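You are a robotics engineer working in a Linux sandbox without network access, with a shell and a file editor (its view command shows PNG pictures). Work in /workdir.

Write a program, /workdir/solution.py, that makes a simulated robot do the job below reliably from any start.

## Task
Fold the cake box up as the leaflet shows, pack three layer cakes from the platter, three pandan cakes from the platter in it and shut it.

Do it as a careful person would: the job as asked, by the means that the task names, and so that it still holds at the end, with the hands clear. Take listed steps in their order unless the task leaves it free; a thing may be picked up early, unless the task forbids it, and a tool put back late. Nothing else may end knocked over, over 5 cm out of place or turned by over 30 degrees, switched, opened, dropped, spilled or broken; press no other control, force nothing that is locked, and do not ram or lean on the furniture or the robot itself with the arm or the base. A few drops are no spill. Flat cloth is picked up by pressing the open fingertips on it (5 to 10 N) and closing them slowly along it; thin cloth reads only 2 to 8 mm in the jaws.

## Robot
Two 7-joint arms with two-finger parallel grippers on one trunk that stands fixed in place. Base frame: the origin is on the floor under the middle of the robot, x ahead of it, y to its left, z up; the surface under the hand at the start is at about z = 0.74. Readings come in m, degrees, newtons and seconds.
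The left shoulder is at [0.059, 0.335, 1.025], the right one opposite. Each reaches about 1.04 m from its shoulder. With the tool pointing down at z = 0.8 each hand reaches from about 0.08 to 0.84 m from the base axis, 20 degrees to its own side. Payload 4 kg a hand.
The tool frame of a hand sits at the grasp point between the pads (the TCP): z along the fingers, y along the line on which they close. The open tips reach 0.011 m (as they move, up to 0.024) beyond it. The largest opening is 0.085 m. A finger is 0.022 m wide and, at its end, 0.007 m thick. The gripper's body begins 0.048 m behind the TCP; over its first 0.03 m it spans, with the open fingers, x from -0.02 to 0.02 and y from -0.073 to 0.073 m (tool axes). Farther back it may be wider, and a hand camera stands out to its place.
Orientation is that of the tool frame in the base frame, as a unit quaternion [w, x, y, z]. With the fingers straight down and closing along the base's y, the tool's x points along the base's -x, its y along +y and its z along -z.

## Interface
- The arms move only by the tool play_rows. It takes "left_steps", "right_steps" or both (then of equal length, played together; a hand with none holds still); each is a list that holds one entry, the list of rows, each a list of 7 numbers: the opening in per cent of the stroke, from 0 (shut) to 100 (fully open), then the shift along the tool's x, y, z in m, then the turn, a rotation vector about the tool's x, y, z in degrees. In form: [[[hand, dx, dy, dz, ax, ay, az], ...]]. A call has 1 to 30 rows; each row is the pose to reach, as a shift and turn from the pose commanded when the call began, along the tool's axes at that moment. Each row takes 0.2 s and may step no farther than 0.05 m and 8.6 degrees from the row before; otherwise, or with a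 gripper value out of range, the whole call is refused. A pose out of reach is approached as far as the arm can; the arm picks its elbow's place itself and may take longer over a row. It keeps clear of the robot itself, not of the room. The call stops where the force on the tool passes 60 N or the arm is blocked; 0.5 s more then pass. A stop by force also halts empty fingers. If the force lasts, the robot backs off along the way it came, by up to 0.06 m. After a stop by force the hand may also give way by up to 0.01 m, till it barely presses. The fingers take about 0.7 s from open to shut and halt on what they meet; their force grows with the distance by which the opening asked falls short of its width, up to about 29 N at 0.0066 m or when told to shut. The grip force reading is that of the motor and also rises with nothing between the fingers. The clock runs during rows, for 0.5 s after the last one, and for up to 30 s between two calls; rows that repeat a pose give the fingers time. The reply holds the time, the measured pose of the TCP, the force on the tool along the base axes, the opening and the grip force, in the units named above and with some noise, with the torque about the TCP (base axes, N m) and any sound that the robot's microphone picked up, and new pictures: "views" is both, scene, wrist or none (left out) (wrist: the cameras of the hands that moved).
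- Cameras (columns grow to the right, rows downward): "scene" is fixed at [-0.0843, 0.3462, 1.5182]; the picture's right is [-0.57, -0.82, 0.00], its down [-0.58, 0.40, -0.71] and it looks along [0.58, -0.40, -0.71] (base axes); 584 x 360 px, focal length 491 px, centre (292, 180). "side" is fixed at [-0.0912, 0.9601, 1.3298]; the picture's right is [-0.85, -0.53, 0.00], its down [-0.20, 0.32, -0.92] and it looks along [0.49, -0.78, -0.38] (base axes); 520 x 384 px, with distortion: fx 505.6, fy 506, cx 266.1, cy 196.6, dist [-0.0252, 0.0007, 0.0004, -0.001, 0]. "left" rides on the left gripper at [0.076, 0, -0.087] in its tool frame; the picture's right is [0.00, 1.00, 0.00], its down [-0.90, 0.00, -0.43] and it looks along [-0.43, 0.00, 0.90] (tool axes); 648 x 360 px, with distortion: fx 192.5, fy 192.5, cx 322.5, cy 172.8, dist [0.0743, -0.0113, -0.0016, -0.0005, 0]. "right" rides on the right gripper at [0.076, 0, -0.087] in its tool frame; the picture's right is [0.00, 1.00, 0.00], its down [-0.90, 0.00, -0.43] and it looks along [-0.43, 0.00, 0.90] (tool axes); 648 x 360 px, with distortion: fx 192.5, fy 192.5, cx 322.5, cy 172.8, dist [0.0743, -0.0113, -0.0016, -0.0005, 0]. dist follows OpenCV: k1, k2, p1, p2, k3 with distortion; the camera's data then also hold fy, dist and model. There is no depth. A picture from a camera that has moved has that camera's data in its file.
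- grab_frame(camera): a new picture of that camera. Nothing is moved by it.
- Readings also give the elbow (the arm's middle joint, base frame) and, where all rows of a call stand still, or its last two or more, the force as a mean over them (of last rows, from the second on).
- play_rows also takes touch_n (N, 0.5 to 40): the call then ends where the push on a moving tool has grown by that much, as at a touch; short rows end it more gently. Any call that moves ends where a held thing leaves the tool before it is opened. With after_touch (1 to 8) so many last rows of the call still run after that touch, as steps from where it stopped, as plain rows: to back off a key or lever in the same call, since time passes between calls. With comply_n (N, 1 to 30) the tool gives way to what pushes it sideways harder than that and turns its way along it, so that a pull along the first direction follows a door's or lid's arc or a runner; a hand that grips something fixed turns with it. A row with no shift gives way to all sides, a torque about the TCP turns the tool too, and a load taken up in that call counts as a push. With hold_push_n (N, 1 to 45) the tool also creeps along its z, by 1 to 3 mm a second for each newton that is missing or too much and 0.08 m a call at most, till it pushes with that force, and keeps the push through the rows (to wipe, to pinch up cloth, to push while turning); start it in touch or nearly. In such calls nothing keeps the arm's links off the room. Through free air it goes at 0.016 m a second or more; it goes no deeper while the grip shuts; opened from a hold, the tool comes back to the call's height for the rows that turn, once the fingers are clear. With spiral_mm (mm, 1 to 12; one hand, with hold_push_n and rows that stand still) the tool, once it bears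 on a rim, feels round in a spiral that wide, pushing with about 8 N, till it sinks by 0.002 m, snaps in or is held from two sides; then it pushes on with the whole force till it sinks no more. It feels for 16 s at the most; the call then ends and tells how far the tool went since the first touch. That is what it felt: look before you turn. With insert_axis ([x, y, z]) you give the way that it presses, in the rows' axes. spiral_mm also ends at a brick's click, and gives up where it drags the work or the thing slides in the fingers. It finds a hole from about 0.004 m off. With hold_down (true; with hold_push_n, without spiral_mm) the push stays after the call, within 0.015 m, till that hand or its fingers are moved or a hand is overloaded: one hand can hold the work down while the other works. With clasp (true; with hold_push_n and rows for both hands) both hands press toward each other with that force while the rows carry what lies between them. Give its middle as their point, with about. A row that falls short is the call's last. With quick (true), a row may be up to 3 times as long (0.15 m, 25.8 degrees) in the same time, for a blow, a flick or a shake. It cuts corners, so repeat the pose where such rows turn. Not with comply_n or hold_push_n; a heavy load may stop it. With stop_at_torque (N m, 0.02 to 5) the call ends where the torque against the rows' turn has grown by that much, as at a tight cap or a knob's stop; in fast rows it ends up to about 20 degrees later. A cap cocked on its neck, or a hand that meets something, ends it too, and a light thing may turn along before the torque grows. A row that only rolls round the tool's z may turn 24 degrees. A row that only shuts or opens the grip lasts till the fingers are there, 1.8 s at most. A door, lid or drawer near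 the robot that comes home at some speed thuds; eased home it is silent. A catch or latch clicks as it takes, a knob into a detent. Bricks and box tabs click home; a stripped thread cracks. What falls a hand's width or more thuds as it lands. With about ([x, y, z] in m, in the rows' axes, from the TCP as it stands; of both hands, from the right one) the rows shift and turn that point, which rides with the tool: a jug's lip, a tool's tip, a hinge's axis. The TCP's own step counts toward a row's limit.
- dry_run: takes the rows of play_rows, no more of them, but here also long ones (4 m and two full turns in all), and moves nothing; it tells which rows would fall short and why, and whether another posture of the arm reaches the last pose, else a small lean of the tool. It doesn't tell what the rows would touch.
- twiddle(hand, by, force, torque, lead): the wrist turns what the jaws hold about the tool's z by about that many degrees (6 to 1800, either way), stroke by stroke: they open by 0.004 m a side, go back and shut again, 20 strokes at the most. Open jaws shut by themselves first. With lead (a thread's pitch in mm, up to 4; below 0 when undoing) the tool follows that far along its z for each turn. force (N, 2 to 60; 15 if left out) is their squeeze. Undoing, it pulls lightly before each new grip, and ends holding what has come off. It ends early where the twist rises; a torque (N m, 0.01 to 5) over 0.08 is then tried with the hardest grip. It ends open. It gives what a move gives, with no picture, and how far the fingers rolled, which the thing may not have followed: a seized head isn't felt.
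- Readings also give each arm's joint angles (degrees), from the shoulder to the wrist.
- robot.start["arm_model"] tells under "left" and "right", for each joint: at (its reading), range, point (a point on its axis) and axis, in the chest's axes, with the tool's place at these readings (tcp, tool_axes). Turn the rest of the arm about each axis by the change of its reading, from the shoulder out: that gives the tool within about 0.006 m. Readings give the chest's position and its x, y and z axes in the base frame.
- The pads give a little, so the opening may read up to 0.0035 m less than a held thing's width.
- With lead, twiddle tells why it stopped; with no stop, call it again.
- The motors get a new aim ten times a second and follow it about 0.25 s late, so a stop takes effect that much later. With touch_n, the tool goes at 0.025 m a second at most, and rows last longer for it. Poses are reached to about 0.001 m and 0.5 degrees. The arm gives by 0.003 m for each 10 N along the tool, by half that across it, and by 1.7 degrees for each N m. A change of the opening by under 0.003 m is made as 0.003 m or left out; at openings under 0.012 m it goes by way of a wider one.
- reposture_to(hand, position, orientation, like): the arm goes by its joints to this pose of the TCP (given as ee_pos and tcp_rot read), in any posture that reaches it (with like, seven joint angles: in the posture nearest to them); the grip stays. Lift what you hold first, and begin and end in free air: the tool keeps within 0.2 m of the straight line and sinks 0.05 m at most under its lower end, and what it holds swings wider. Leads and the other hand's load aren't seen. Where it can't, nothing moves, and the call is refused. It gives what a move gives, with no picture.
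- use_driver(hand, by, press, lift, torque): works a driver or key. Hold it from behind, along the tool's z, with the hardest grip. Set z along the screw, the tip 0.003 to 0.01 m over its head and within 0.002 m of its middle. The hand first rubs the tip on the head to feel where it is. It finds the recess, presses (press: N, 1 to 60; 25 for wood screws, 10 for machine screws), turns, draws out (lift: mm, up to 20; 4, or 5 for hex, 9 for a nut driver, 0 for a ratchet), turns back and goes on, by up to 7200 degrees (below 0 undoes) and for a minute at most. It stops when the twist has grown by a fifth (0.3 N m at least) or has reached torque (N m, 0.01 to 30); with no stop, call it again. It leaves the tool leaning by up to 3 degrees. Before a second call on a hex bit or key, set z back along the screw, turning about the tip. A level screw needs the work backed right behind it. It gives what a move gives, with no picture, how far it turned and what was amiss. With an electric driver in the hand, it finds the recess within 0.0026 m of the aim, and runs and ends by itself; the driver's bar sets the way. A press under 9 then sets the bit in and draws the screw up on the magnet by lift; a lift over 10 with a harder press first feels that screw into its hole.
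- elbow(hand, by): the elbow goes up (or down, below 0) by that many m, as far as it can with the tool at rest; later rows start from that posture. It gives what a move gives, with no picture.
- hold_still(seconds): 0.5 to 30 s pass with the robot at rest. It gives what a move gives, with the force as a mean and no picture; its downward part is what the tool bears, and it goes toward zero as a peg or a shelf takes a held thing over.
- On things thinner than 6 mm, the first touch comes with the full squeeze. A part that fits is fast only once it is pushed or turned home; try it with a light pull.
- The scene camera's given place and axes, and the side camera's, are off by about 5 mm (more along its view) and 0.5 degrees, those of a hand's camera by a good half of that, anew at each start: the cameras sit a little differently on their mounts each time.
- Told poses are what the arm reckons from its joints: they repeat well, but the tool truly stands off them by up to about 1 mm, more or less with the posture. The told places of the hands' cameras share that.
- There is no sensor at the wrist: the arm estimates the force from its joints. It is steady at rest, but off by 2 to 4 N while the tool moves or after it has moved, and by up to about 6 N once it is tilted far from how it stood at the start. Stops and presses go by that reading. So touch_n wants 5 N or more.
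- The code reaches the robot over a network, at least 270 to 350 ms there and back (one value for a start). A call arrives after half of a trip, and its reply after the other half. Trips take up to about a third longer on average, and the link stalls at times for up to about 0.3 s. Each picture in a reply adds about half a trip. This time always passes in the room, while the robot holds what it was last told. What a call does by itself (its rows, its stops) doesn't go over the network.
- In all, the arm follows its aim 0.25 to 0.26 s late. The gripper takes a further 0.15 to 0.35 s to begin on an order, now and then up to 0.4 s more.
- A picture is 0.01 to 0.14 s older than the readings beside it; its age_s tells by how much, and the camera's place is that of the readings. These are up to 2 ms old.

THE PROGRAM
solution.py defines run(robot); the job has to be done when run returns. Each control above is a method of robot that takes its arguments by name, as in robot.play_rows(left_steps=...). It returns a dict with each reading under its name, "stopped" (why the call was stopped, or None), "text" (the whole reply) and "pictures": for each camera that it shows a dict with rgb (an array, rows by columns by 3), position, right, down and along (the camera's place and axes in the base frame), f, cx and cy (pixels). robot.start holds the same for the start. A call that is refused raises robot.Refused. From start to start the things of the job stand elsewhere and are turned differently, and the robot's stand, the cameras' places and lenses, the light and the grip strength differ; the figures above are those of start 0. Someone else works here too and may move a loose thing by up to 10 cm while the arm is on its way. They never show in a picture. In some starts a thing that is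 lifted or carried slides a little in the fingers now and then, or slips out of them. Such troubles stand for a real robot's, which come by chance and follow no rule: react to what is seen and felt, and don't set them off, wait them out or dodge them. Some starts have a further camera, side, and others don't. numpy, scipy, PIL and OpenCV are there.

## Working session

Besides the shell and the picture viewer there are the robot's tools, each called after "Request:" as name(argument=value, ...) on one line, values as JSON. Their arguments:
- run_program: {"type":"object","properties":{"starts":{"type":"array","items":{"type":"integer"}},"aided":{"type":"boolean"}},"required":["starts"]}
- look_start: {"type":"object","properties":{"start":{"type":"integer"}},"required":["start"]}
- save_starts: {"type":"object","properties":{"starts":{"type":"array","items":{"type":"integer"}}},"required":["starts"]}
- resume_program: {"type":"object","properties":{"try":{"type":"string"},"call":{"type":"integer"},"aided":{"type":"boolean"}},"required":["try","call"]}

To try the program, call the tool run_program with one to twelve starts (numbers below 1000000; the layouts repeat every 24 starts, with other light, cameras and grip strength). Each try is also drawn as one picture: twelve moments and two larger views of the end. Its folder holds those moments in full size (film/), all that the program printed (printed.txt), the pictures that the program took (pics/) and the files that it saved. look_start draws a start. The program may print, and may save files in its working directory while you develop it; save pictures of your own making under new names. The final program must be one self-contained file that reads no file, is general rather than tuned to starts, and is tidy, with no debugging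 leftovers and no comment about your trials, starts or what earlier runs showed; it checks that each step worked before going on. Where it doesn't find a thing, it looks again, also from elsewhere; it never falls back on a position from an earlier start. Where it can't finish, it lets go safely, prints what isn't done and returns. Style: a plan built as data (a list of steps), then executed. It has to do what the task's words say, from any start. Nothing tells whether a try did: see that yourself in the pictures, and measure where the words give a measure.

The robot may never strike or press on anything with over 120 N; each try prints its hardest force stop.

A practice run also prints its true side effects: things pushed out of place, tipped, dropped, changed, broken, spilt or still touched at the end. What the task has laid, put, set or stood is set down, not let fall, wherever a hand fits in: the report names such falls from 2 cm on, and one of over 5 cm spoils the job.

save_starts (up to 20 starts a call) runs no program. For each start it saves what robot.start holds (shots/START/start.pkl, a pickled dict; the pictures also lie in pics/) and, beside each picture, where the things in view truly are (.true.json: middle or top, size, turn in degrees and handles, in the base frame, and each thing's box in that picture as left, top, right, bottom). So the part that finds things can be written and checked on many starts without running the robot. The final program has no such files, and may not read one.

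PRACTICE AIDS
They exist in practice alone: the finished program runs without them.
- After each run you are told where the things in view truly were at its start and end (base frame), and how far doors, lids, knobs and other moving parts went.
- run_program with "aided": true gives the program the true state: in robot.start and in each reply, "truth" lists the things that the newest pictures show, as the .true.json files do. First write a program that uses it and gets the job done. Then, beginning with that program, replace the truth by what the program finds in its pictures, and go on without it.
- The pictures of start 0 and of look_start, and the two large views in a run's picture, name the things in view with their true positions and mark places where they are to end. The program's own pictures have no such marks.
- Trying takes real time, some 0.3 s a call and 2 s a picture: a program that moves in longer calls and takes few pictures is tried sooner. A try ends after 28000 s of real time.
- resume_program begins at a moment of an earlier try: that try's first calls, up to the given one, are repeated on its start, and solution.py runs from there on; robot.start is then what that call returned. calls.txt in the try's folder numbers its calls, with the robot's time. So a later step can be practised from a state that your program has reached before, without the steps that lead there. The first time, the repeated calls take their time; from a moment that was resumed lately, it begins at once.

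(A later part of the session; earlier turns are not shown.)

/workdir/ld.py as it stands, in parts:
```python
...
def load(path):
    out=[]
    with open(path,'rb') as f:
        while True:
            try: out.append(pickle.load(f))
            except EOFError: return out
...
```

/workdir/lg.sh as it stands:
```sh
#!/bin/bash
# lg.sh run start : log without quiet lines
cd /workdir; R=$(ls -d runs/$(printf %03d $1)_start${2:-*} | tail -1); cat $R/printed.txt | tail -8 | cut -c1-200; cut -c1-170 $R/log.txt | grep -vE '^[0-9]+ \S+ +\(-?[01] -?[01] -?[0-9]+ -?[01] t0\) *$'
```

```bash
cd /workdir; python3 - <<'E'
import json,glob,numpy as np,collections
np.set_printoptions(precision=2,suppress=True,linewidth=200)
for r in ('063','064'):
    G=collections.defaultdict(list)
    for f in glob.glob(f'runs/{r}*/g.json'):
        for x in json.load(open(f)): G[str(x[0]),str(x[1])].append(x[2:])
    for k in sorted(G):
        L=G[k]
        try:
            A=np.array([x[:5] for x in L],float)
            print(r,k,len(L),'ask',A[:,0].mean().round(1),'w',np.percentile(A[:,2],[0,50,100]),'g',np.percentile(A[:,3],[0,10,50,90,100]),'lift',collections.Counter(x[6] if len(x)>6 else None for x in L).most_common(4))
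        except Exception as e: print(r,k,L[:2])
E
for s in 1 2 3 4 7 12 13 14 19 21; do echo "$s: $(grep -h 'pack_cake\|set_down' runs/057_start$s/log.txt | grep 'cake\[' | sed -E 's/.*cake\[ *[-0-9.]+ +[-0-9.]+ +([-0-9]+)\.\].*(w[0-9.]+ g[0-9.]+).*/\1 \2/' | awk '$1<-24 && $1>-45 && $2<"w4"' | tr '\n' '|')"; done; for s in 0 9 10 11 15 16 20 22 23 4 21; do echo "$s: $(grep -h 'pack_cake:1076' runs/065_start$s/log.txt | sed -E 's/.*cake\[ *[-0-9.]+ +[-0-9.]+ +([-0-9]+)\.\] (t[0-9]+).*/\1 \2/' | tr '\n' '|')"; done; ./lg.sh 65 16 | grep -A22 'pack layer cake 3' | head -40
```

```text
063 ('layer', '0.1') [[[[0.25, 0.4, 0.05, 2.0, 1.5, 0, 27.6], [0.45, 0.1, 0.15, 1.4, 1.5, 0, 27.9], [0.25, 0.4, 0.05, 1.5, 1.5, 0, 27.6], [0.25, 0.1, 0.35, 0.8, 1.4, 0, 27.9], [0.65, 0.7, 0.55, 1.4, 1.6, 0, 27.3], [0.45, 0.1, 0.15, 1.2, 1.4, 0, 27.9], [0.05, 0.4, 0.25, 1.5, 1.3, 0, 27.6], [0.25, 0.1, 0.35, 1.2, 1.4, 0, 27.9], [0.25, 0.4, 0.95, 1.5, 1.7, 0, 27.3], [0.25, 0.1, 0.35, 0.5, 1.4, 0, 27.9], [0.65, 0.1, 0.25, 1.5, 1.4, 0, 27.6], [0.25, 0.4, 0.35, 1.8, 1.5, 0, 27.3], [0.25, -0.5, 0.35, 1.9, 1.5, 0, 27.9], [0.25, 0.1, 0.35, 1.9, 1.4, 0, 27.3]]], [[[0.45, -0.1, 0.25, 1.5, 1.5, 0, 27.6], [0.45, 0.4, 0.55, 1.3, 1.4, 0, 27.1], [0.45, -0.1, 0.25, 0.9, 1.6, 0, 27.6], [0.45, 0.4, 0.55, 1.7, 1.5, 0, 27.1], [0.05, -0.1, 0.15, 1.1, 1.5, 0, 28.1], [0.45, 0.4, 0.55, 1.0, 1.6, 0, 27.1], [0.05, -0.1, 0.15, 1.2, 1.6, 0, 28.1], [0.45, 0.4, 0.55, 1.0, 1.4, 0, 27.1], [0.45, -0.1, 0.25, 1.0, 1.5, 0, 27.6], [0.45, 0.4, 0.55, 1.9, 1.6, 0, 27.1], [0.05, -0.1, 0.15, 0.6, 1.4, 0, 28.1], [0.65, 0.4, 0.35, 1.8, 1.5, 0, 27.1], [0.05, -0.1, 0.15, 1.5, 1.4, 0, 28.1], [0.45, -0.3, 0.25, 1.1, 1.4, 0, 27.6]]]]
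063 ('layer', '0.2') [[[[0.35, 0.1, 0.55, 1.2, 1.5, 0, 27.6], [0.35, 0.4, 0.25, 1.9, 1.4, 0, 27.3], [0.15, 0.1, 0.45, 1.3, 1.5, 0, 27.9], [0.55, 0.1, 0.65, 1.5, 1.5, 0, 27.3], [0.15, 0.4, 0.45, 2.5, 1.5, 0, 27.3], [0.15, -0.5, 0.45, 1.2, 1.4, 0, 27.9], [0.55, 0.1, -0.55, 3.4, 1.4, 0, 27.3], [0.15, 0.1, 0.45, 1.2, 1.4, 0, 27.9], [0.35, -0.5, 0.85, 1.4, 1.9, 0, 27.3], [0.35, 0.1, 0.25, 1.6, 1.5, 0, 27.9], [-0.05, 0.4, 0.35, 1.6, 1.4, 0, 27.6], [0.15, 0.4, -0.75, 3.1, 1.4, 0, 27.9], [0.35, 0.1, 0.25, 1.3, 1.4, 0, 27.9], [-0.05, 0.4, 0.35, 1.8, 1.4, 0, 27.6]]], [[[0.35, 0.4, 0.65, 1.0, 1.4, 0, 27.1], [-0.05, -0.1, 0.25, 0.6, 1.5, 0, 28.1], [0.35, 0.4, 0.65, 1.1, 1.4, 0, 27.1], [-0.05, -0.1, 0.25, 1.1, 1.4, 0, 28.1], [0.35, 0.4, -0.35, 2.4, 1.6, 0, 27.1], [-0.05, -0.1, 0.25, 1.0, 1.4, 0, 28.1], [0.55, -0.3, -0.75, 2.0, 1.7, 0, 27.1], [0.35, -0.1, 0.35, 1.3, 1.5, 0, 27.6], [0.35, 0.4, 0.65, 1.8, 1.4, 0, 27.1], [-0.2, -0.3, 0.4, 1.1, 1.7, 0, 28.1], [0.35, 0.4, 0.65, 1.6, 1.6, 0, 27.1], [-0.05, 0.4, 0.55, 1.3, 1.5, 0, 27.6], [0.15, -0.1, 0.55, 1.3, 1.6, 0, 28.1], [0.15, 0.4, 0.35, 1.6, 1.5, 0, 27.6]]]]
063 ('layer', '0.3') [[[[0.45, 0.1, 0.45, 0.8, 1.4, 0, 27.9], [0.25, -0.5, 0.65, 1.5, 1.4, 0, 27.6], [0.05, 0.1, 0.55, 1.9, 1.5, 0, 27.3], [0.25, 0.1, -0.55, 2.8, 1.6, 0, 27.6], [0.05, 0.1, 0.55, 1.5, 1.4, 0, 27.9], [0.05, 0.4, 0.25, 2.7, 1.7, 0, 27.3], [0.25, 0.1, 0.35, 1.8, 1.4, 0, 27.3], [0.05, -0.5, 0.55, 1.8, 1.4, 0, 27.9], [0.05, 0.4, 0.55, 2.1, 1.5, 0, 27.3], [-0.15, 0.1, -0.45, 3.7, 1.9, 0, 27.9], [-0.15, -0.5, 0.75, 1.6, 1.4, 0, 27.9], [0.45, 0.1, -0.15, 0.0, 2.2, 1, 27.3], [0.25, -0.5, 0.05, 1.1, 1.5, 0, 27.6], [0.05, 0.1, -0.05, 0.0, 1.5, 0, 27.9]]], [[[0.05, -0.1, 0.15, 1.0, 1.4, 0, 28.1], [-0.15, 0.4, 0.65, 2.0, 1.4, 0, 27.6], [0.05, -0.1, 0.15, 1.4, 1.4, 0, 28.1], [-0.15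, -0.3, -0.35, 2.9, 1.4, 0, 27.6], [0.05, 0.4, -1.05, 3.0, 1.4, 0, 28.1], [-0.15, -0.1, 0.35, 1.0, 1.4, 0, 28.1], [-0.15, 0.4, 0.65, 1.1, 1.5, 0, 27.6], [-0.15, -0.1, 0.35, 1.0, 1.8, 0, 28.1], [0.25, 0.4, 0.75, 1.1, 1.5, 0, 27.1], [0.05, 0.4, 0.15, 0.1, 2.1, 1, 28.1], [0.05, 0.4, 0.45, 1.1, 1.4, 0, 27.6], [-0.15, -0.1, 0.35, 0.3, 1.4, 0, 28.1], [0.05, -0.1, 0.15, 0.3, 1.4, 0, 28.1], [0.25, 0.4, 0.75, 0.9, 1.5, 0, 27.1]]]]
063 ('pandan', '0.1') [[[[0.05, 0.0, 0.85, 1.8, 1.5, 0, 37.2], [0.25, 0.3, 0.65, 1.3, 1.4, 0, 37.2], [0.65, -0.3, -0.65, 2.3, 1.7, 0, 36.9], [0.45, 0.3, 0.45, 1.4, 1.4, 0, 37.2], [0.65, -0.3, 0.85, 0.8, 1.5, 0, 36.9], [0.25, 0.0, 0.35, 1.8, 1.4, 0, 36.9], [0.45, 0.3, 0.45, 1.1, 1.5, 0, 37.2], [0.65, -0.3, -0.65, 2.0, 1.9, 0, 36.9], [0.25, 0.3, 0.65, 1.7, 1.6, 0, 37.2], [0.25, 0.3, 0.35, 1.4, 1.7, 0, 37.5], [0.45, -0.3, 0.75, 0.3, 2.2, 1, 36.9], [0.25, 0.3, 0.95, 1.2, 1.4, 0, 36.9], [0.45, 0.3, 0.45, 1.6, 1.4, 0, 36.3], [0.25, 0.0, 0.35, 1.4, 1.5, 0, 36.9]]], [[[0.05, -0.4, 0.65, 0.9, 1.7, 0, 36.8], [0.05, 0.5, 0.65, 1.7, 1.4, 0, 37.3], [0.25, 0.1, 0.45, 1.5, 1.4, 0, 36.8], [0.25, 0.5, 0.45, 1.0, 1.5, 0, 37.3], [0.05, -0.4, 0.65, 1.6, 1.4, 0, 36.8], [0.25, 0.5, 0.45, 1.3, 1.4, 0, 37.3], [0.25, 0.1, 0.45, 1.7, 1.5, 0, 36.8], [0.25, 0.5, 0.45, 1.7, 1.4, 0, 37.3], [0.05, -0.4, 0.65, 1.1, 1.4, 0, 36.8], [0.25, 0.5, 0.45, 1.2, 1.5, 0, 37.3], [0.25, -0.4, 0.45, 1.2, 1.6, 0, 36.8], [0.25, 0.5, 0.45, 1.0, 1.4, 0, 37.3], [0.25, -0.4, 0.45, 1.0, 1.5, 0, 36.8], [0.25, 0.5, 0.45, 1.2, 1.5, 0, 37.3]]]]
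063 ('pandan', '0.2') [[[[-0.05, 0.0, 0.35, 1.4, 1.4, 0, 37.2], [0.15, 0.3, 0.45, 0.7, 1.9, 0, 37.5], [0.55, 0.9, 0.65, 1.0, 1.4, 0, 36.9], [-0.05, 0.0, 0.35, 1.3, 1.4, 0, 36.9], [0.15, 0.0, 0.15, 0.8, 1.5, 0, 37.2], [0.15, 0.3, 0.45, 1.0, 1.4, 0, 37.5], [0.55, -0.3, -1.15, 2.1, 1.6, 0, 36.9], [-0.05, 0.0, 0.35, 1.1, 1.5, 0, 37.2], [0.35, 0.3, -0.05, 1.0, 1.5, 0, 37.2], [0.55, 0.9, 0.65, 1.0, 1.4, 0, 36.9], [0.55, 0.3, 0.05, 0.8, 1.5, 0, 36.9], [0.55, 0.3, -1.15, 2.2, 1.6, 0, 36.9], [-0.05, 0.0, 0.35, 1.4, 1.5, 0, 37.2], [0.15, 0.3, 0.15, 1.1, 1.4, 0, 37.2]]], [[[0.15, -0.4, 0.55, 1.8, 1.2, 0, 36.8], [0.15, 0.5, 0.55, 0.5, 1.5, 0, 37.3], [0.15, 0.1, 0.55, 1.3, 1.4, 0, 36.8], [0.35, 0.5, 0.35, 1.3, 1.6, 0, 37.3], [-0.05, -0.4, 0.75, 1.2, 1.5, 0, 36.8], [-0.05, 0.1, 0.75, 1.2, 1.8, 0, 37.3], [0.15, -0.4, 0.75, 0.7, 1.6, 0, 37.5], [0.55, 0.5, 0.65, 1.4, 1.4, 0, 36.8], [0.35, 0.5, 0.85, 1.7, 1.4, 0, 36.3], [-0.2, 0.1, 0.4, 0.9, 1.6, 0, 37.3], [0.15, 0.7, 0.35, 1.0, 1.4, 0, 37.5], [0.15, 0.1, 0.55, 1.1, 1.4, 0, 36.8], [0.35, 0.5, 0.35, 2.0, 1.4, 0, 37.3], [0.35, 0.1, 0.35, 0.8, 1.5, 0, 36.8]]]]
063 ('pandan', '0.3') [[[[0.05, -0.3, 0.85, 1.0, 1.4, 0, 37.5], [0.05, 0.0, 1.15, 2.0, 1.4, 0, 36.9], [0.05, 0.3, 0.55, 1.4, 1.5, 0, 37.5], [0.45, -0.3, -1.05, 20.4, 1.4, 0, 36.9], [0.05, 0.0, 0.55, 1.9, 1.4, 0, 36.9], [0.25, 0.3, 0.95, 1.8, 1.5, 0, 37.2], [0.25, 0.3, 0.95, 1.7, 1.4, 0, 36.9], [0.25, 0.3, 0.95, 1.8, 1.4, 0, 36.3], [-0.15, 0.0, 1.05, 1.5, 1.5, 0, 37.2], [0.05, 0.3, 0.55, 1.3, 1.5, 0, 37.5], [0.05, 0.0, 0.55, 1.9, 1.4, 0, 36.9], [0.05, 0.3, 0.85, 1.2, 1.4, 0, 37.2], [0.45, 0.9, 0.15, 0.8, 2.3, 1, 36.9], [0.25, 0.3, 0.65, 1.6, 1.6, 0, 37.2]]], [[[0.25, 0.7, 0.85, 1.0, 1.5, 0, 37.3], [0.25, 0.1, 2.95, 0.0, 2.5, 0, 36.8], [-0.15, -0.4, 0.85, 1.9, 1.4, 0, 36.8], [-0.15, 0.5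, 0.15, 2.4, 1.4, 0, 37.3], [0.05, 0.5, 0.45, 1.5, 1.5, 0, 37.5], [0.05, 0.1, 1.15, 1.4, 1.4, 0, 36.8], [0.25, 0.5, 0.85, 1.3, 1.4, 0, 37.3], [0.25, 0.5, -0.25, 1.7, 1.6, 0, 36.8], [0.05, 0.5, 0.85, 1.0, 1.5, 0, 37.5], [0.25, 0.1, 0.95, 1.6, 1.5, 0, 36.8], [0.05, 0.5, 0.85, 0.9, 1.5, 0, 37.5], [0.25, 0.1, 0.95, 1.3, 1.6, 0, 36.8], [0.05, 0.5, 0.85, 1.1, 1.5, 0, 37.5], [0.25, 0.1, 0.95, 1.6, 1.6, 0, 36.8]]]]
064 ('layer', '0') 37 ask 28.0 w [26.7 28.3 28.8] g [0.5  0.76 1.4  2.24 8.8 ] lift [(6, 29), (5, 4), (7, 3), (None, 1)]
064 ('layer', '1') 39 ask 28.7 w [27.6 28.7 30.7] g [0.   0.68 1.1  1.8  2.7 ] lift [(6, 30), (5, 4), (7, 3), (None, 1)]
064 ('layer', '2') 38 ask 28.6 w [27.6 28.7 30.4] g [0.   0.6  1.05 1.53 2.7 ] lift [(6, 33), (None, 2), (7, 2), (5, 1)]
064 ('layer', '3') 37 ask 28.0 w [27.1 28.4 28.7] g [0.9 1.  1.5 2.4 3.6] lift [(6, 34), (5, 2), (7, 1)]
064 ('layer', '4') 37 ask 28.7 w [27.3 28.8 29.7] g [0.6  0.66 1.1  1.64 3.8 ] lift [(6, 30), (7, 5), (5, 2)]
064 ('layer', '5') 37 ask 29.2 w [28.3 29.3 29.9] g [0.4 0.5 0.9 1.2 1.6] lift [(6, 27), (7, 8), (5, 2)]
064 ('pandan', '0') 31 ask 37.3 w [35.7 37.7 38.9] g [0.8 1.  1.4 2.2 9.4] lift [(6, 16), (5, 13), (None, 1), (4, 1)]
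064 ('pandan', '1') 33 ask 38.1 w [36.8 38.3 39.1] g [0.   0.42 1.1  1.5  2.5 ] lift [(5, 16), (6, 15), (4, 1), (None, 1)]
064 ('pandan', '2') 34 ask 38.1 w [33.6 38.3 39.1] g [ 0.1  0.6  0.9  1.2 20.3] lift [(5, 18), (6, 14), (None, 2)]
064 ('pandan', '3') 33 ask 37.4 w [36.8 37.7 38.4] g [0.   0.6  1.3  1.86 2.8 ] lift [(5, 18), (6, 13), (None, 2)]
064 ('pandan', '4') 31 ask 38.3 w [38.  38.7 38.9] g [0.1 0.2 0.8 1.3 1.5] lift [(5, 17), (6, 14)]
064 ('pandan', '5') 31 ask 38.6 w [38.  38.9 39.7] g [0.  0.2 0.7 1.  1.1] lift [(6, 22), (5, 7), (None, 1), (0, 1)]
1: -27 w25.5 g5.9|-26 w25.5 g6.4|-26 w25.5 g6.9|-26 w35.1 g0.0|
2: 
3: 
4: -25 w36.9 g2.0|
7: 
12: 
13: -33 w37.1 g0.1|-37 w37.1 g0.1|
14: 
19: 
21: 
0: -20 t0|-20 t0|-20 t0|-20 t0|-20 t0|-21 t0|-20 t0|-20 t0|-20 t0|-20 t0|-20 t0|-21 t0|
9: -23 t0|-23 t0|-22 t0|-22 t0|-22 t0|-22 t0|-22 t0|-23 t0|-22 t0|-22 t0|-22 t0|-23 t1|
10: -21 t0|-21 t0|-20 t0|-21 t0|-21 t0|-21 t1|-20 t0|-20 t0|-20 t0|-20 t0|-20 t0|-19 t0|
11: -24 t0|-24 t0|-23 t0|-22 t0|-22 t0|-21 t0|-22 t0|-22 t0|-21 t0|-22 t0|-22 t0|-21 t0|-21 t0|
15: -23 t0|-23 t0|-23 t0|-23 t0|-23 t0|-23 t1|-22 t0|-22 t0|-22 t0|-22 t0|-22 t0|-22 t0|
16: -24 t0|-23 t0|-24 t0|-24 t0|-24 t1|-24 t0|-24 t0|-24 t0|-23 t0|-23 t0|-23 t0|-23 t0|-23 t0|-23 t0|
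20: -20 t0|-20 t1|-20 t1|-20 t0|-19 t1|-20 t1|-20 t1|-20 t1|-21 t0|-21 t0|-21 t0|-21 t0|-22 t0|-22 t0|
22: -20 t0|-20 t0|-19 t0|-20 t0|-20 t0|-20 t0|-20 t0|-19 t0|-20 t0|-19 t0|-20 t0|-20 t0|
23: -21 t0|-20 t0|-21 t0|-22 t0|-21 t0|-21 t0|-20 t0|-20 t0|-21 t0|-21 t0|-21 t0|-21 t0|-21 t0|
4: -21 t0|-21 t0|-21 t0|-21 t0|-21 t0|-21 t1|-21 t0|-21 t0|-21 t0|-21 t0|-20 t0|-21 t0|
21: -22 t0|-23 t0|-23 t0|-23 t0|-23 t0|-23 t0|-22 t0|-22 t0|-22 t0|-22 t0|-22 t0|-23 t0|
## pack layer cake 3
396 TRY 0
397 pack_cake:1059  (1 -1 1 0 t0)  w44.4 g0.0 
398 pack_cake:1059  (1 -1 1 0 t0)  cake[  -3.    5. -109.] t0 w44.4 g0.0 
403 cake moved by 3.4 fit 0.95 room 28
404 pack_cake:1064  (1 -1 1 0 t0)  cake[ -4.   1. -54.] t0 w44.4 g0.1 
405 pack_cake:1065  (1 -1 1 0 t0)  cake[ -4.   2. -24.] t0 w44.4 g0.2 
406 pack_cake:1066  (1 -1 1 0 t0)  cake[ -3.  -0. -25.] t0 w28.8 g0.9 
407 pack_cake:1076  (1 -1 1 0 t0)  cake[ -4.   0. -24.] t0 w28.8 g1.3 
409 pack_cake:1076  (1 -1 1 0 t0)  cake[  1.   2. -24.] t0 w28.8 g1.7 
410 pack_cake:1076  (1 -1 1 0 t0)  cake[  2.  -0. -24.] t0 w28.8 g0.8 
413 set_down:1071  (1 -1 1 0 t0)  cake[  2.   0. -24.] t0 w28.8 g1.4 
414 set_down:1072  (1 -1 1 0 t0)  cake[  1.   0. -24.] t0 w34.8 g0.0 
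415 set_down:1073  (1 -1 1 0 t0)  cake[  2.   0. -84.] t0 w34.8 g0.0 
419 look q0.33 shift 0 0.1  l48,2:0.84 l-5,2:0.61 l-52,3:0.51 p55,-249:0.82 p52,-180:0.86 p59,-318:0.76
   -> True 0.437 0.003 178.9 RS=88 LS=90 RFE=92 LFE=93 RBE=91 LBE=89 FW=90 TOP=90 IW=180 BW=36 RW=88 LW=89 FL=62 elb [ 0.19 -0.29  1.42]
## pack pandan cake 1
419 TRY 0
420 pack_cake:1059  (1 -1 1 0 t0)  cake[  -3.    4. -107.] t0 w54.4 g0.1 
426 cake moved by 0.7 fit 1.04 room 28
427 pack_cake:1064  (1 -1 1 0 t0)  cake[ -3.   3. -53.] t0 w54.4 g0.1 
428 pack_cake:1065  (1 -1 1 0 t0)  cake[ -3.   3. -23.] t0 w54.4 g0.2 
429 pack_cake:1066  (1 -1 1 0 t0)  cake[  0.   2. -23.] t0 w37.6 g1.1 
```

```bash
cd /workdir; ls; cat mk.sh; wc -l src/*.py; cat src/c_steps.py
```

```text
e1.py
e_sq.py
fit.py
geo.py
kin.py
lay.py
ld.py
lg.sh
lib0.py
lib1.py
lib1_048.py
mk.sh
mock.py
mock2.py
pics
rect.py
runs
shots
sm.py
solution.py
src
src_056
src_064
src_065
st.py
st_038.py
st_043.py
st_048.py
start0
v
vis
#!/bin/bash
# usage: mk.sh final | mk.sh dev FROM UPTO
cd /workdir; cat src/a_base.py src/b_model.py src/b_cakes.py src/b_eyes.py src/c_steps.py src/d_plan.py > solution.py
if [ "$1" = dev ]; then cat src/z_dev.py >> solution.py; echo "FROM='$2'; UPTO='$3'" >> solution.py; fi
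  303 src/a_base.py
  100 src/b_cakes.py
   55 src/b_eyes.py
  275 src/b_model.py
   35 src/b_truth.py
  422 src/c_steps.py
  287 src/d_plan.py
   74 src/z_dev.py
 1551 total


# ---------------------------------------------------------------- working on the box

FLAT_PLACE = (0.435, -0.16)
NEAR_WING_X, LID_WORK_X = 0.478, 0.44
CARRYING_HEIGHT = 74
LIGHT_GRIP, JAW_GRID = {'layer': 28.6, 'pandan': 37.9}, 1.15

Seat = namedtuple('Seat', 'kind x y turn')
SEATS = [Seat('layer', -52, 2, 0), Seat('layer', 0, 2, 0), Seat('layer', 52, 2, 0),
         Seat('pandan', -31, 44, 90), Seat('pandan', 31, 44, 90), Seat('pandan', 0, -39, 90)]

Edge = namedtuple('Edge', 'panel hinge out length hand cam force hold fold_hold fold_to')
RIGHT_SIDE = Edge('right side', (91.5, -20), (1, 0), 49, 'left', (1, 0), 19, (0, -20), (-40, -20), 165)
LEFT_SIDE = Edge('left side', (-91.5, -20), (-1, 0), 49, 'right', (-1, 0), 19, (5, -20), (45, -20), 165)
INNER_WALL = Edge('inner wall', (0, -129), (0, -1), 49, 'left', (0, 1), 15, (0, 15), None, None)
FRONT_WALL = Edge('front wall', (0, -76.5), (0, -1), 57.5, 'left', (0, 1), 18, (0, 15), None, None)
RIGHT_WING = Edge('right wing', (87.3, 201), (1, 0), 41.2, 'right', (-1, 0), 18, (-22, 182), (-66, 168), 172)
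LEFT_WING = Edge('left wing', (-87.3, 201), (-1, 0), 41.2, 'right', (-1, 0), 18, (12, 182), (50, 172), 172)
FLAP = Edge('flap', (0, 268), (0, 1), 39, 'right', (0, 1), 23, (0, 160), (0, 155), 130)


def other(hand):
    return HANDS[1 - HANDS.index(hand)]


def holding(box, hand, at, z=3, force=0, along=(0, 0), lean=28):
    """Shut fingers that press the card on the table, the hand leaning toward its own arm."""
    end = 1 if hand == 'right' else -1
    short = max(0, stretch(hand, box.pose((*at, 3), (0, end * lean))) - 0.705) * 1000
    tilt = np.clip((short - 24) / 3, 0, 16), end * (lean + min(short / 4, 6))
    return box.poke((*at, z), (0, 0, -1), tilt, (0, 1), (*along, -force))


def pinching(box, z, width, x=0):
    """The left hand astride the finished front wall."""
    return box.pose((x, -73, z), (x / 4, 0), (1, 0), width)


def slide_blank(job, attempt):
    """Drag the flat blank under both hands to where both arms can work on it."""
    arms, goal = job.arms, job.flat_place()
    flat = job.angles['front wall'] + job.angles['inner wall'] < 12

    def fingers(box, z, force=0):
        return dict(left=box.pose((0, -105, z), (0, -12), (1, 0), push=(0, 0, -force)) if flat
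                    else floor_hold(box, 'left', z + 4, force),
                    right=box.pose((0, 160, z), (0, 12), (-1, 0), push=(0, 0, -force)))
    box = job.approach(lambda box: fingers(box, 65))
    arms.go(feel=True, **fingers(box, 10))
    arms.go(step=4, **fingers(box, 4, 10))
    arms.go(step=20, spin=4, **fingers(goal, 4, 10))
    arms.go(**fingers(goal, 30))
    job.box = goal


def edge_pose(box, edge, reach, z, force=0, down=0, lean=0):
    """The flank of the open fingers at reach from a panel's crease, pushing toward it."""
    out = np.array(edge.out, float)
    return box.pose((*(edge.hinge + out * reach), z), out * lean, edge.cam, 38, (-11 * np.sign(out @ edge.cam), 0),
                    (*(-out * force), -down))


def edge_arc(box, edge, angle, force, below):
    """The same, on the free edge of a panel that stands at angle."""
    return edge_pose(box, edge, edge.length * cos(angle) - force / 20, edge.length * sin(angle) - below, force)


def raise_edge(edge, job, attempt):
    """Start the fold of a flat panel: one hand holds the blank, the other pushes the cut edge up."""
    arms, hand, holder = job.arms, edge.hand, other(edge.hand)
    length, force = edge.length, edge.force + 3 * attempt
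    box = job.approach(lambda box: {hand: edge_pose(box, edge, length + 8, 65), holder: holding(box, holder, edge.hold, 65)})
    arms.go(feel=True, **{hand: edge_pose(box, edge, length + 8, 10), holder: holding(box, holder, edge.hold, 10)})
    arms.go(step=4, **{hand: edge_pose(box, edge, length + 8, -1), holder: holding(box, holder, edge.hold)})
    grip = arms.tip(holder)
    arms.go(step=5, **{holder: holding(box, holder, edge.hold, force=20)})
    try:
        arms.bear(holder, np.array([0, 0, -42.0]), keep=True)
    except Trouble:
        arms.go(step=5, **{holder: holding(box, holder, edge.hold, force=42)})

    def moved():
        return Frame(*(box.origin + arms.tip(holder) - grip)[:2], box.yaw)
    arms.go(step=4, **{hand: [edge_pose(moved(), edge, length, -1), edge_arc(moved(), edge, 0, force, 1)]})
    arms.bear(hand, box.R @ [*(-force * np.array(edge.out)), 0], rise=18)
    arms.go(step=5, **{hand: [edge_arc(moved(), edge, 15, 4, 1), edge_pose(moved(), edge, length + 10, 10)]})
    arms.settle(hand)
    at = moved()
    arms.go(step=4, **{hand: [edge_pose(at, edge, length + 10, -1), edge_pose(at, edge, length, -1),
                              edge_arc(at, edge, 8, force - 2, 6), edge_arc(at, edge, 25, force - 2, 6),
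                              edge_arc(at, edge, 40, force * 0.6, 7), edge_arc(at, edge, 55, force * 0.45, 8)]})
    arms.go(step=10, **{hand: edge_pose(at, edge, length + 6, 25)})
    job.box = moved()
    arms.go(step=10, **{holder: holding(job.box, holder, edge.hold, 15)})
    arms.settle(holder)


def fold_edge(edge, job, attempt):
    """Fold a raised panel far over, so that it springs back to about a right angle."""
    arms, hand, holder = job.arms, edge.hand, other(edge.hand)
    box = job.approach(lambda box: {hand: edge_pose(box, edge, edge.length + 6, 65),
                                    holder: holding(box, holder, edge.fold_hold, 65)})
    radius = edge.length - 10

    def hold(force=0):
        return holding(box, holder, edge.fold_hold, force=28, along=np.array(edge.out) * force)

    def over(angle, down=0):
        return edge_pose(box, edge, radius * cos(angle) + 1.5 * sin(angle), 1.5 + radius * sin(angle) - 1.5 * cos(angle),
                         6 * sin(angle), down, np.clip((angle - 90) / 3, 0, 12) * (angle < 145))
    arms.go(feel=True, **{hand: edge_pose(box, edge, edge.length + 6, 10), holder: holding(box, holder, edge.fold_hold, 10)})
    arms.go(step=5, **{hand: edge_arc(box, edge, 20, 0, 10), holder: hold()})
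    arms.go(step=6, **{hand: [edge_arc(box, edge, 40, 6, 10), edge_arc(box, edge, 55, 8, 10), edge_arc(box, edge, 75, 6, 10),
                              over(90), over(105), over(118), over(min(edge.fold_to, 135))], holder: hold(3)})
    if edge.fold_to > 135:
        arms.go(step=5, **{hand: [over(150), over(162)] + [over(edge.fold_to, 14)] * 3, holder: hold()})
    arms.go(step=12, **{hand: [over(a) for a in (150, 120, 100) if a < edge.fold_to]
                        + [edge_pose(box, edge, 22, edge.length - 8)]})
    arms.go(step=10, **{holder: holding(box, holder, edge.fold_hold, 10)})


def floor_hold(box, hand, z=7.4, force=0):
    """Both open fingers on the floor, the hand leaning toward its own arm."""
    end = 1 if hand == 'right' else -1
    return box.pose((0, end * 23, z), (0, end * 25), (0, 1), 60, push=(0, 0, -force))


def fold_ear(side, end, job, attempt):
    """Sweep an ear round with one finger, then squeeze it flat against its side wall."""
    arms, hand = job.arms, 'right' if end > 0 else 'left'
    holder = other(hand)

    def finger(box, x, y, z, width):
        return box.pose((side * (x + width / 2), end * y, z), (-side * np.clip((x - 105) / 5, 0, 7), end * 15), (0, -end), width)

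    def sweeping(angle):
        normal = np.array([cos(angle), sin(angle)])
        x, y = np.array([94 - 36 * sin(angle), 73 + 36 * cos(angle)]) + normal * (1.5 + np.abs(normal) @ [6, 10])
        return finger(box, x + 6, y - 4, 20, np.clip(angle * 0.8, 0, 55))
    box = job.approach(lambda box: {hand: finger(box, 143, 78, 68, 0), holder: floor_hold(box, holder, 75)})
    arms.go(feel=True, **{hand: finger(box, 143, 78, 20, 0), holder: floor_hold(box, holder, 15)})
    arms.go(step=4, **{holder: floor_hold(box, holder, force=24)})
    arms.go(step=8, **{hand: [sweeping(a) for a in (-40, -20, 0, 20, 40, 60, 80, 100, 120, 135)]})
    arms.go(step=8, **{hand: [finger(box, 70, 38, 20, 35)] * 2 + [finger(box, 75, 36, 20, 22)] * 2
                       + [finger(box, 80, 36, 20, 13)] * 3})
    arms.go(step=12, **{hand: [finger(box, 72, 36, 20, 24)] * 2 + [finger(box, 60, 36, 20, 36)] * 2
                        + [finger(box, 44, 36, 20, 50)] * 3 + [finger(box, 44, 40, 45, 50), finger(box, 50, 50, 75, 55)]})
    arms.go(step=8, **{holder: floor_hold(box, holder, 15)})


def roll_front(job, attempt):
    """Crease the wall top by laying the inner wall over flat on the front wall."""
    arms = job.arms

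    def behind(box, y, z, force=0):
        return box.poke((55, y, z), (0, 1, 0), (6, -16), (1, 0), (0, force, 0))

    def rolling(angle, radius, force):
        normal = np.array([0, sin(angle), cos(angle)])
        spot = np.array([55, -125.5, 1.5]) + 7 * np.array([0, -cos(angle * 0.4), sin(angle * 0.4)]) \
            + radius * np.array([0, -cos(angle), sin(angle)]) - 1.5 * normal
        return box.poke(spot, normal, (6, -16), (1, 0), normal * force)

    def wall_hold(box, z=3, force=0):
        return holding(box, 'right', (-5, -92), z, force, lean=12)
    box = job.approach(lambda box: dict(left=behind(box, -186, 65), right=wall_hold(box, 65)))
    arms.go(feel=True, left=behind(box, -186, 10), right=wall_hold(box, 10))
    arms.go(step=5, right=wall_hold(box, force=30))
    arms.go(step=6, left=[behind(box, -168, 12, 4), behind(box, -160, 20, 7), rolling(70, 30, 7), rolling(85, 32, 6),
                          rolling(100, 32, 6)])
    arms.go(step=12, left=behind(box, -165, 30))
    arms.go(step=20, right=[wall_hold(box, 10), wall_hold(box, 60), floor_hold(box, 'right', 60), floor_hold(box, 'right', 15)])
    arms.go(step=5, right=floor_hold(box, 'right', force=30))
    arms.go(step=6, left=[rolling(85, 36, 3), rolling(105, 32, 6), rolling(125, 29, 6), rolling(145, 27, 7),
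                          rolling(165, 26, 8)] + [rolling(184, 26, 16)] * 3)
    arms.go(step=12, left=[rolling(150, 30, 0), rolling(110, 34, 0), behind(box, -150, 35)])
    arms.go(step=8, right=floor_hold(box, 'right', 15))


def lock_front(job, attempt):
    """Turn the inner wall down between the jaws and press its tabs into their slots."""
    arms = job.arms

    def jaws(box, y, z, width, lean=0, force=0):
        return box.pose((40, y, z), (12, -lean), (1, 0), width, (0, width / 2), (0, force, 0))

    def top(z, force=0, lean=3):
        return box.pose((-60, -71, z), (-18, lean), (0, 1), push=(0, 0, -force))

    def hold(box, z, force=0):
        return box.pose((-15, 32, z), (-8, 22), (0, 1), push=(0, 0, -force))

    def behind(box, angle, back=0, force=0):
        return jaws(box, -78 - 56 * cos(angle) - back, max(8, 56 * sin(angle) - 8 - max(0, angle - 40) / 2), 85, 0, force)

    def astride(width):
        return [jaws(box, -73.5 - width / 2, 20, width)] * 4
    start = min(job.angles['front wall'], 60)
    box = job.approach(lambda box: dict(left=raised(behind(box, start, 13), 70), right=hold(box, 70)))
    arms.go(feel=True, left=behind(box, start, 13), right=hold(box, 15))
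    arms.go(step=5, right=hold(box, 8, 30))
    arms.go(step=6, left=[behind(box, a, 0, 4) for a in np.linspace(start, 65, 4)]
            + [jaws(box, -88, 38, 75, 10, 3), jaws(box, -79, 41, 72, 28, 4)])
    arms.go(left=[jaws(box, -79, 41, w, 28, 4) for w in (66, 60, 54, 48, 44, 44)])
    arms.go(step=4, spin=4, left=[jaws(box, -79, 38, 42, 14, 4), jaws(box, -79, 34, 40, 0, 4), jaws(box, -79, 29, 35, 0, 4),
                                  jaws(box, -79, 24, 29, 0, 4), jaws(box, -79, 21, 23, 0, 3), jaws(box, -78.5, 20, 18, 0, 2)])
    arms.go(left=[jaws(box, -76, 20, 10)] * 2 + astride(0))
    arms.go(step=25, right=[hold(box, 15), hold(box, 75), top(75), top(64)])
    arms.clicks = 0
    arms.go(step=5, right=top(55, 38))
    for width in (13, 0, 13, 0, 13):
        if arms.clicks < 2 or width:
            arms.go(left=astride(width))
        if arms.clicks >= 2 and width:
            break
    arms.go(step=5, spin=4, right=[top(56, 5), top(54, 10, 16)] + [top(50, 42, 16)] * 3)
    arms.go(left=astride(36))
    arms.go(step=10, right=top(65, 0, 16))


def slide_tray(x, job, attempt):
    """Carry the tray along the table by its front wall, to x and up to the platter."""
    arms, goal = job.arms, job.tray_place(x)
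    box = job.approach(lambda box: dict(left=pinching(box, 70, 45)))
    job.pinch(pinching(box, 22, 45))
    arms.go(step=15, spin=3, left=pinching(goal, 22, 0))
    arms.go(left=[pinching(goal, 22, 36)] * 4)
    job.box = goal


def lid_point(wall, lid, along, flap=0, down=0):
    """A point (y, z) on the outside of the lid or its flap, and the outward normal there."""
    slope = wall + lid
    normal = np.array([sin(slope + flap), -cos(slope + flap)])
    point = np.array([76.5 + 48.8 * cos(wall) + along * cos(slope) + down * cos(slope + flap),
                      1.5 + 48.8 * sin(wall) + along * sin(slope) + down * sin(slope + flap)])
    return point + 1.5 * normal, normal


def lift_lid(job, attempt):
    """Tip the tray so that a finger gets under the lid, and fold the back wall up."""
    arms = job.arms

    def tipped(angle, width=0):
        pose, Q, pivot = pinching(box, 22, width, 30), turn(box.R[:, 0], angle), box.point((0, -78, 0))
        return Pose(pivot + Q @ (pose.p - pivot), Q @ pose.R, width)

    def under(box, wall, lid, lean, force=0, back=0):
        end, normal = lid_point(wall, lid, 144.2)
        way = np.array([sin(lean), cos(lean)] if wall + lid + lean < 90 else [cos(wall + lid), sin(wall + lid)])
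        y, z = end - 16 * way
        return box.pose((-30, y + back, z), (0, lean), (0, 1), 0, (-11, 0), (0, *(-force * normal)))
    box = job.approach(lambda box: dict(left=pinching(box, 70, 45, 30), right=raised(under(box, 11, 0, 35, back=40), 50)))
    job.pinch(pinching(box, 22, 45, 30))
    arms.go(spin=3, left=tipped(14), right=under(box, 11, 0, 35, back=40))
    arms.go(step=15, right=under(box, 11, 0, 35))
    arms.go(spin=3, left=tipped(0))
    arms.go(step=15, right=[under(box, *a, 1.5) for a in ((20, 2, 35), (30, 4, 35), (42, 6, 35), (55, 8, 35), (68, 10, 28),
                                                          (80, 12, 20), (90, 14, 14))])
    arms.go(step=20, right=[under(box, *a) for a in ((75, 10, 20), (60, 8, 25), (45, 5, 25), (30, 0, 25))]
            + [under(box, 30, 0, 20, back=45), raised(under(box, 30, 0, 10, back=45), 110)])
    arms.go(left=[pinching(box, 22, 36, 30)] * 4)


def cake_grip(at, z, width):
    """The left hand over a place, its jaws closing along the place's y."""
    return at.pose((0, 0, z), width=width)


def grip_place(cake, obstacles):
    """The cake's place, turned so that the fingers have room and the wrist is at ease, and that room (mm)."""
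    at = cake.at
    ease = np.degrees(np.arctan2(at.y - SHOULDER['left'][1], at.x - SHOULDER['left'][0])) - 80
    turns = range(0, 180, 180 if cake.kind == 'layer' else 15)

    def room(place):
        x, y, _ = np.abs(place.local(obstacles)).T
        return min(28, y[x < 17].min(initial=np.inf) - CAKE_SIZE[cake.kind][1] / 2)
    best = max((Frame(at.x, at.y, ease + wrap(at.yaw + a - ease, 180)) for a in turns),
               key=lambda place: room(place) - abs(place.yaw - ease) / 100)
    return best, room(best)


def light_opening(arms, pose, nominal):
    """An opening near nominal that the jaws reach in full, found by trying it in free air.

    The jaws halt on a coarse grid, and they squeeze hard if they halt short of the opening asked.
    """
    opening = nominal
    for _ in range(8):
        arms.go(left=[pose, pose._replace(width=opening)])
        halt = arms.measured('left').width
        if halt < opening - 0.1:
            break
        opening = nominal + wrap(halt + 0.3 - nominal, JAW_GRID)
    arms.go(left=pose)
    return opening


def hover_over(job, cake):
    """Go down to just above a cake, following it till it is seen to lie still."""
    arms, width = job.arms, CAKE_SIZE[cake.kind][1]
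    for _ in range(6):
        at = grip_place(cake, job.obstacles(cake))[0]
        arms.travel(left=cake_grip(at, 100, width + 14))
        arms.go(left=cake_grip(at, 62 if job.near_box(cake, 45) else 45, width + 14))
        before, cake = cake, job.cake_near(cake)
        if cake.at.off(before.at)[0] < 4.5 and abs(wrap(cake.at.yaw - before.at.yaw, 180)) < 10:
            return cake
    raise Trouble(f'the {cake.kind} cake does not lie still')


def pack_cake(seat, job, attempt):
    """Take a cake with a light grip and set it down at its seat in the box."""
    arms, width = job.arms, CAKE_SIZE[seat.kind][1]
    goal = Frame(*job.box.point((seat.x, seat.y, 0))[:2], job.box.yaw + seat.turn)
    if attempt:
        arms.travel(left=cake_grip(goal, 110, STROKE))
        job.note_cakes(job.eyes.view('left'))
        if job.taken(seat):
            return
    cake = job.loose_cake(seat.kind)
    above = cake_grip(grip_place(cake, job.obstacles(cake))[0], 100, width + 14)
    arms.travel(left=above)
    grip = light_opening(arms, above, LIGHT_GRIP[seat.kind])
    cake = hover_over(job, cake)
    (at, room), z = grip_place(cake, job.obstacles(cake)), PLATTER_FLOOR + 9
    opening = width + 2 * np.clip(room - 11, 3.5, 7)
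    arms.go(left=cake_grip(at, 62 if job.near_box(cake, 45) else 45, opening))
    arms.go(feel=True, left=cake_grip(at, z, grip)._replace(width=opening))
    arms.go(left=cake_grip(at, z, grip))
    job.cakes.remove(cake)

    def set_down(place, z):
        with suppress(Trouble):
            arms.go(step=15, left=cake_grip(place, z, grip))
        arms.go(left=arms.aim['left']._replace(width=width + 5))
        arms.go(step=20, left=cake_grip(place, CARRYING_HEIGHT, width + 5))
    try:
        for place, step in ((at, 20), (goal, 35)):
            arms.go(step=step, left=cake_grip(place, CARRYING_HEIGHT, grip))
            if not job.holds(seat.kind, place):
                raise Trouble('the cake has left the jaws')
        job.check_box(['left'])
    except Trouble:
        arms.go(step=35, left=cake_grip(at, CARRYING_HEIGHT, grip))
        set_down(at, z if job.holds(seat.kind, at) else z + 16)
        raise
    set_down(goal, 12.5)


def backing(box, y, z, lean=40):
    """The left hand's open fingers outside the front wall."""
    return box.pose((0, y, z), (0, -lean), (0, 1), 60, (11, 0))


def pressing(box, slope, lean, width=60, down=2, forward=0):
    """One finger of the right hand on the sloping lid, the other behind the back wall."""
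    return box.pose((0, 21, 52 + 55.5 * np.tan(np.radians(slope))), (0, lean), (-1, 0), width, (0, -width / 2),
                    (0, -forward, -down))


def on_lid(box, z, force=0):
    """The left hand's open fingers on the front of the lid."""
    return box.pose((0, -52, z), (0, -15), (0, 1), 60, (-11, 0), (0, 0, -force))


def swing_lid(job):
    """Swing the lid over until its flap is about to meet the front wall."""
    arms = job.arms

    def swinging(box, wall, lid, along, lean, back=0):
        (y, z), normal = lid_point(wall, lid, along)
        return box.poke((0, y + back, z), (0, *-normal), (0, lean), (-1, 0), (0, *(-1.5 * normal)))

    def behind(box, back, up):
        pose = pressing(box, 25, 40)
        return pose._replace(p=pose.p + box.R @ (0, back, up) / 1000)
    creased = job.angles['back wall'] + job.angles['lid'] > 65
    box = job.approach(lambda box: dict(
        left=backing(box, -100, 90), right=behind(box, 135, 130) if creased else raised(swinging(box, 30, 0, 134, 25, 45), 110)))
    if creased:
        arms.go(step=25, left=[backing(box, -100, 42), backing(box, -79, 42)], right=behind(box, 135, 5))
        arms.go(step=8, right=[behind(box, 20, 12), behind(box, 3, 12), behind(box, 0, 0)])
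        return box
    arms.go(step=25, left=[backing(box, -100, 42), backing(box, -79, 42)],
            right=[swinging(box, 30, 0, 134, 25, 45), swinging(box, 30, 0, 134, 28, 10)])
    arms.go(step=12, right=[swinging(box, *a) for a in ((36, 0, 134, 30), (50, 4, 133, 30), (65, 9, 131, 28), (80, 12, 126, 25),
                                                        (89, 16, 118, 22), (90, 30, 104, 20), (90, 42, 90, 20),
                                                        (90, 54, 76, 20), (90, 65, 62, 20))])
    arms.go(right=[pressing(box, 25, 20, w) for w in (0, 13, 26, 38, 50, 60, 60)])
    return box


def tuck_lid(job, attempt):
    """The right hand brings the lid down while the left hand tucks the flap in behind the front wall."""
    arms = job.arms
    box = swing_lid(job)

    def tucking(slope, flap, down=26, force=6, out=0):
        point, normal = lid_point(88, 92 - slope, 142.7, flap, down)
        return box.pose((0, *(point + normal * out)), (0, -10), (0, 1), 60, (11, 0), (0, *(-normal * force)))
    arms.go(step=20, right=pressing(box, 25, 35),
            left=[backing(box, -100, 50), backing(box, -100, 95, 25), tucking(25, 75, 26, 0, 15)])
    arms.go(step=5, left=tucking(25, 75, 26, 0))
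    course = ((24, 85, 26), (22, 95, 26), (20, 104, 26), (16, 103, 26), (13, 100, 24))
    arms.go(step=4, left=[tucking(*a) for a in course], right=[pressing(box, a[0], 35, down=3, forward=4) for a in course])
    arms.go(step=5, left=backing(box, -90, 62, 10), right=pressing(box, 8, 35, down=4))
    arms.go(step=4, right=pressing(box, 1, 35, down=6))
    arms.go(step=15, left=[backing(box, -90, 80, 10), on_lid(box, 80), on_lid(box, 64)])
    arms.go(step=4, left=[on_lid(box, 47.5, 3)] * 2)
    arms.go(step=10, right=box.pose((0, 28, 70), (0, 35), (-1, 0), 60, (0, -30)))
    arms.go(step=10, left=on_lid(box, 70))


def press_lid(job, attempt):
    """Press the tucked lid down till it is level with the walls."""
    box = job.approach(lambda box: dict(left=on_lid(box, 110)))
    job.arms.go(step=6, left=[on_lid(box, 47.5 - attempt, 3)] * 3)
    job.arms.go(step=10, left=on_lid(box, 70))
```

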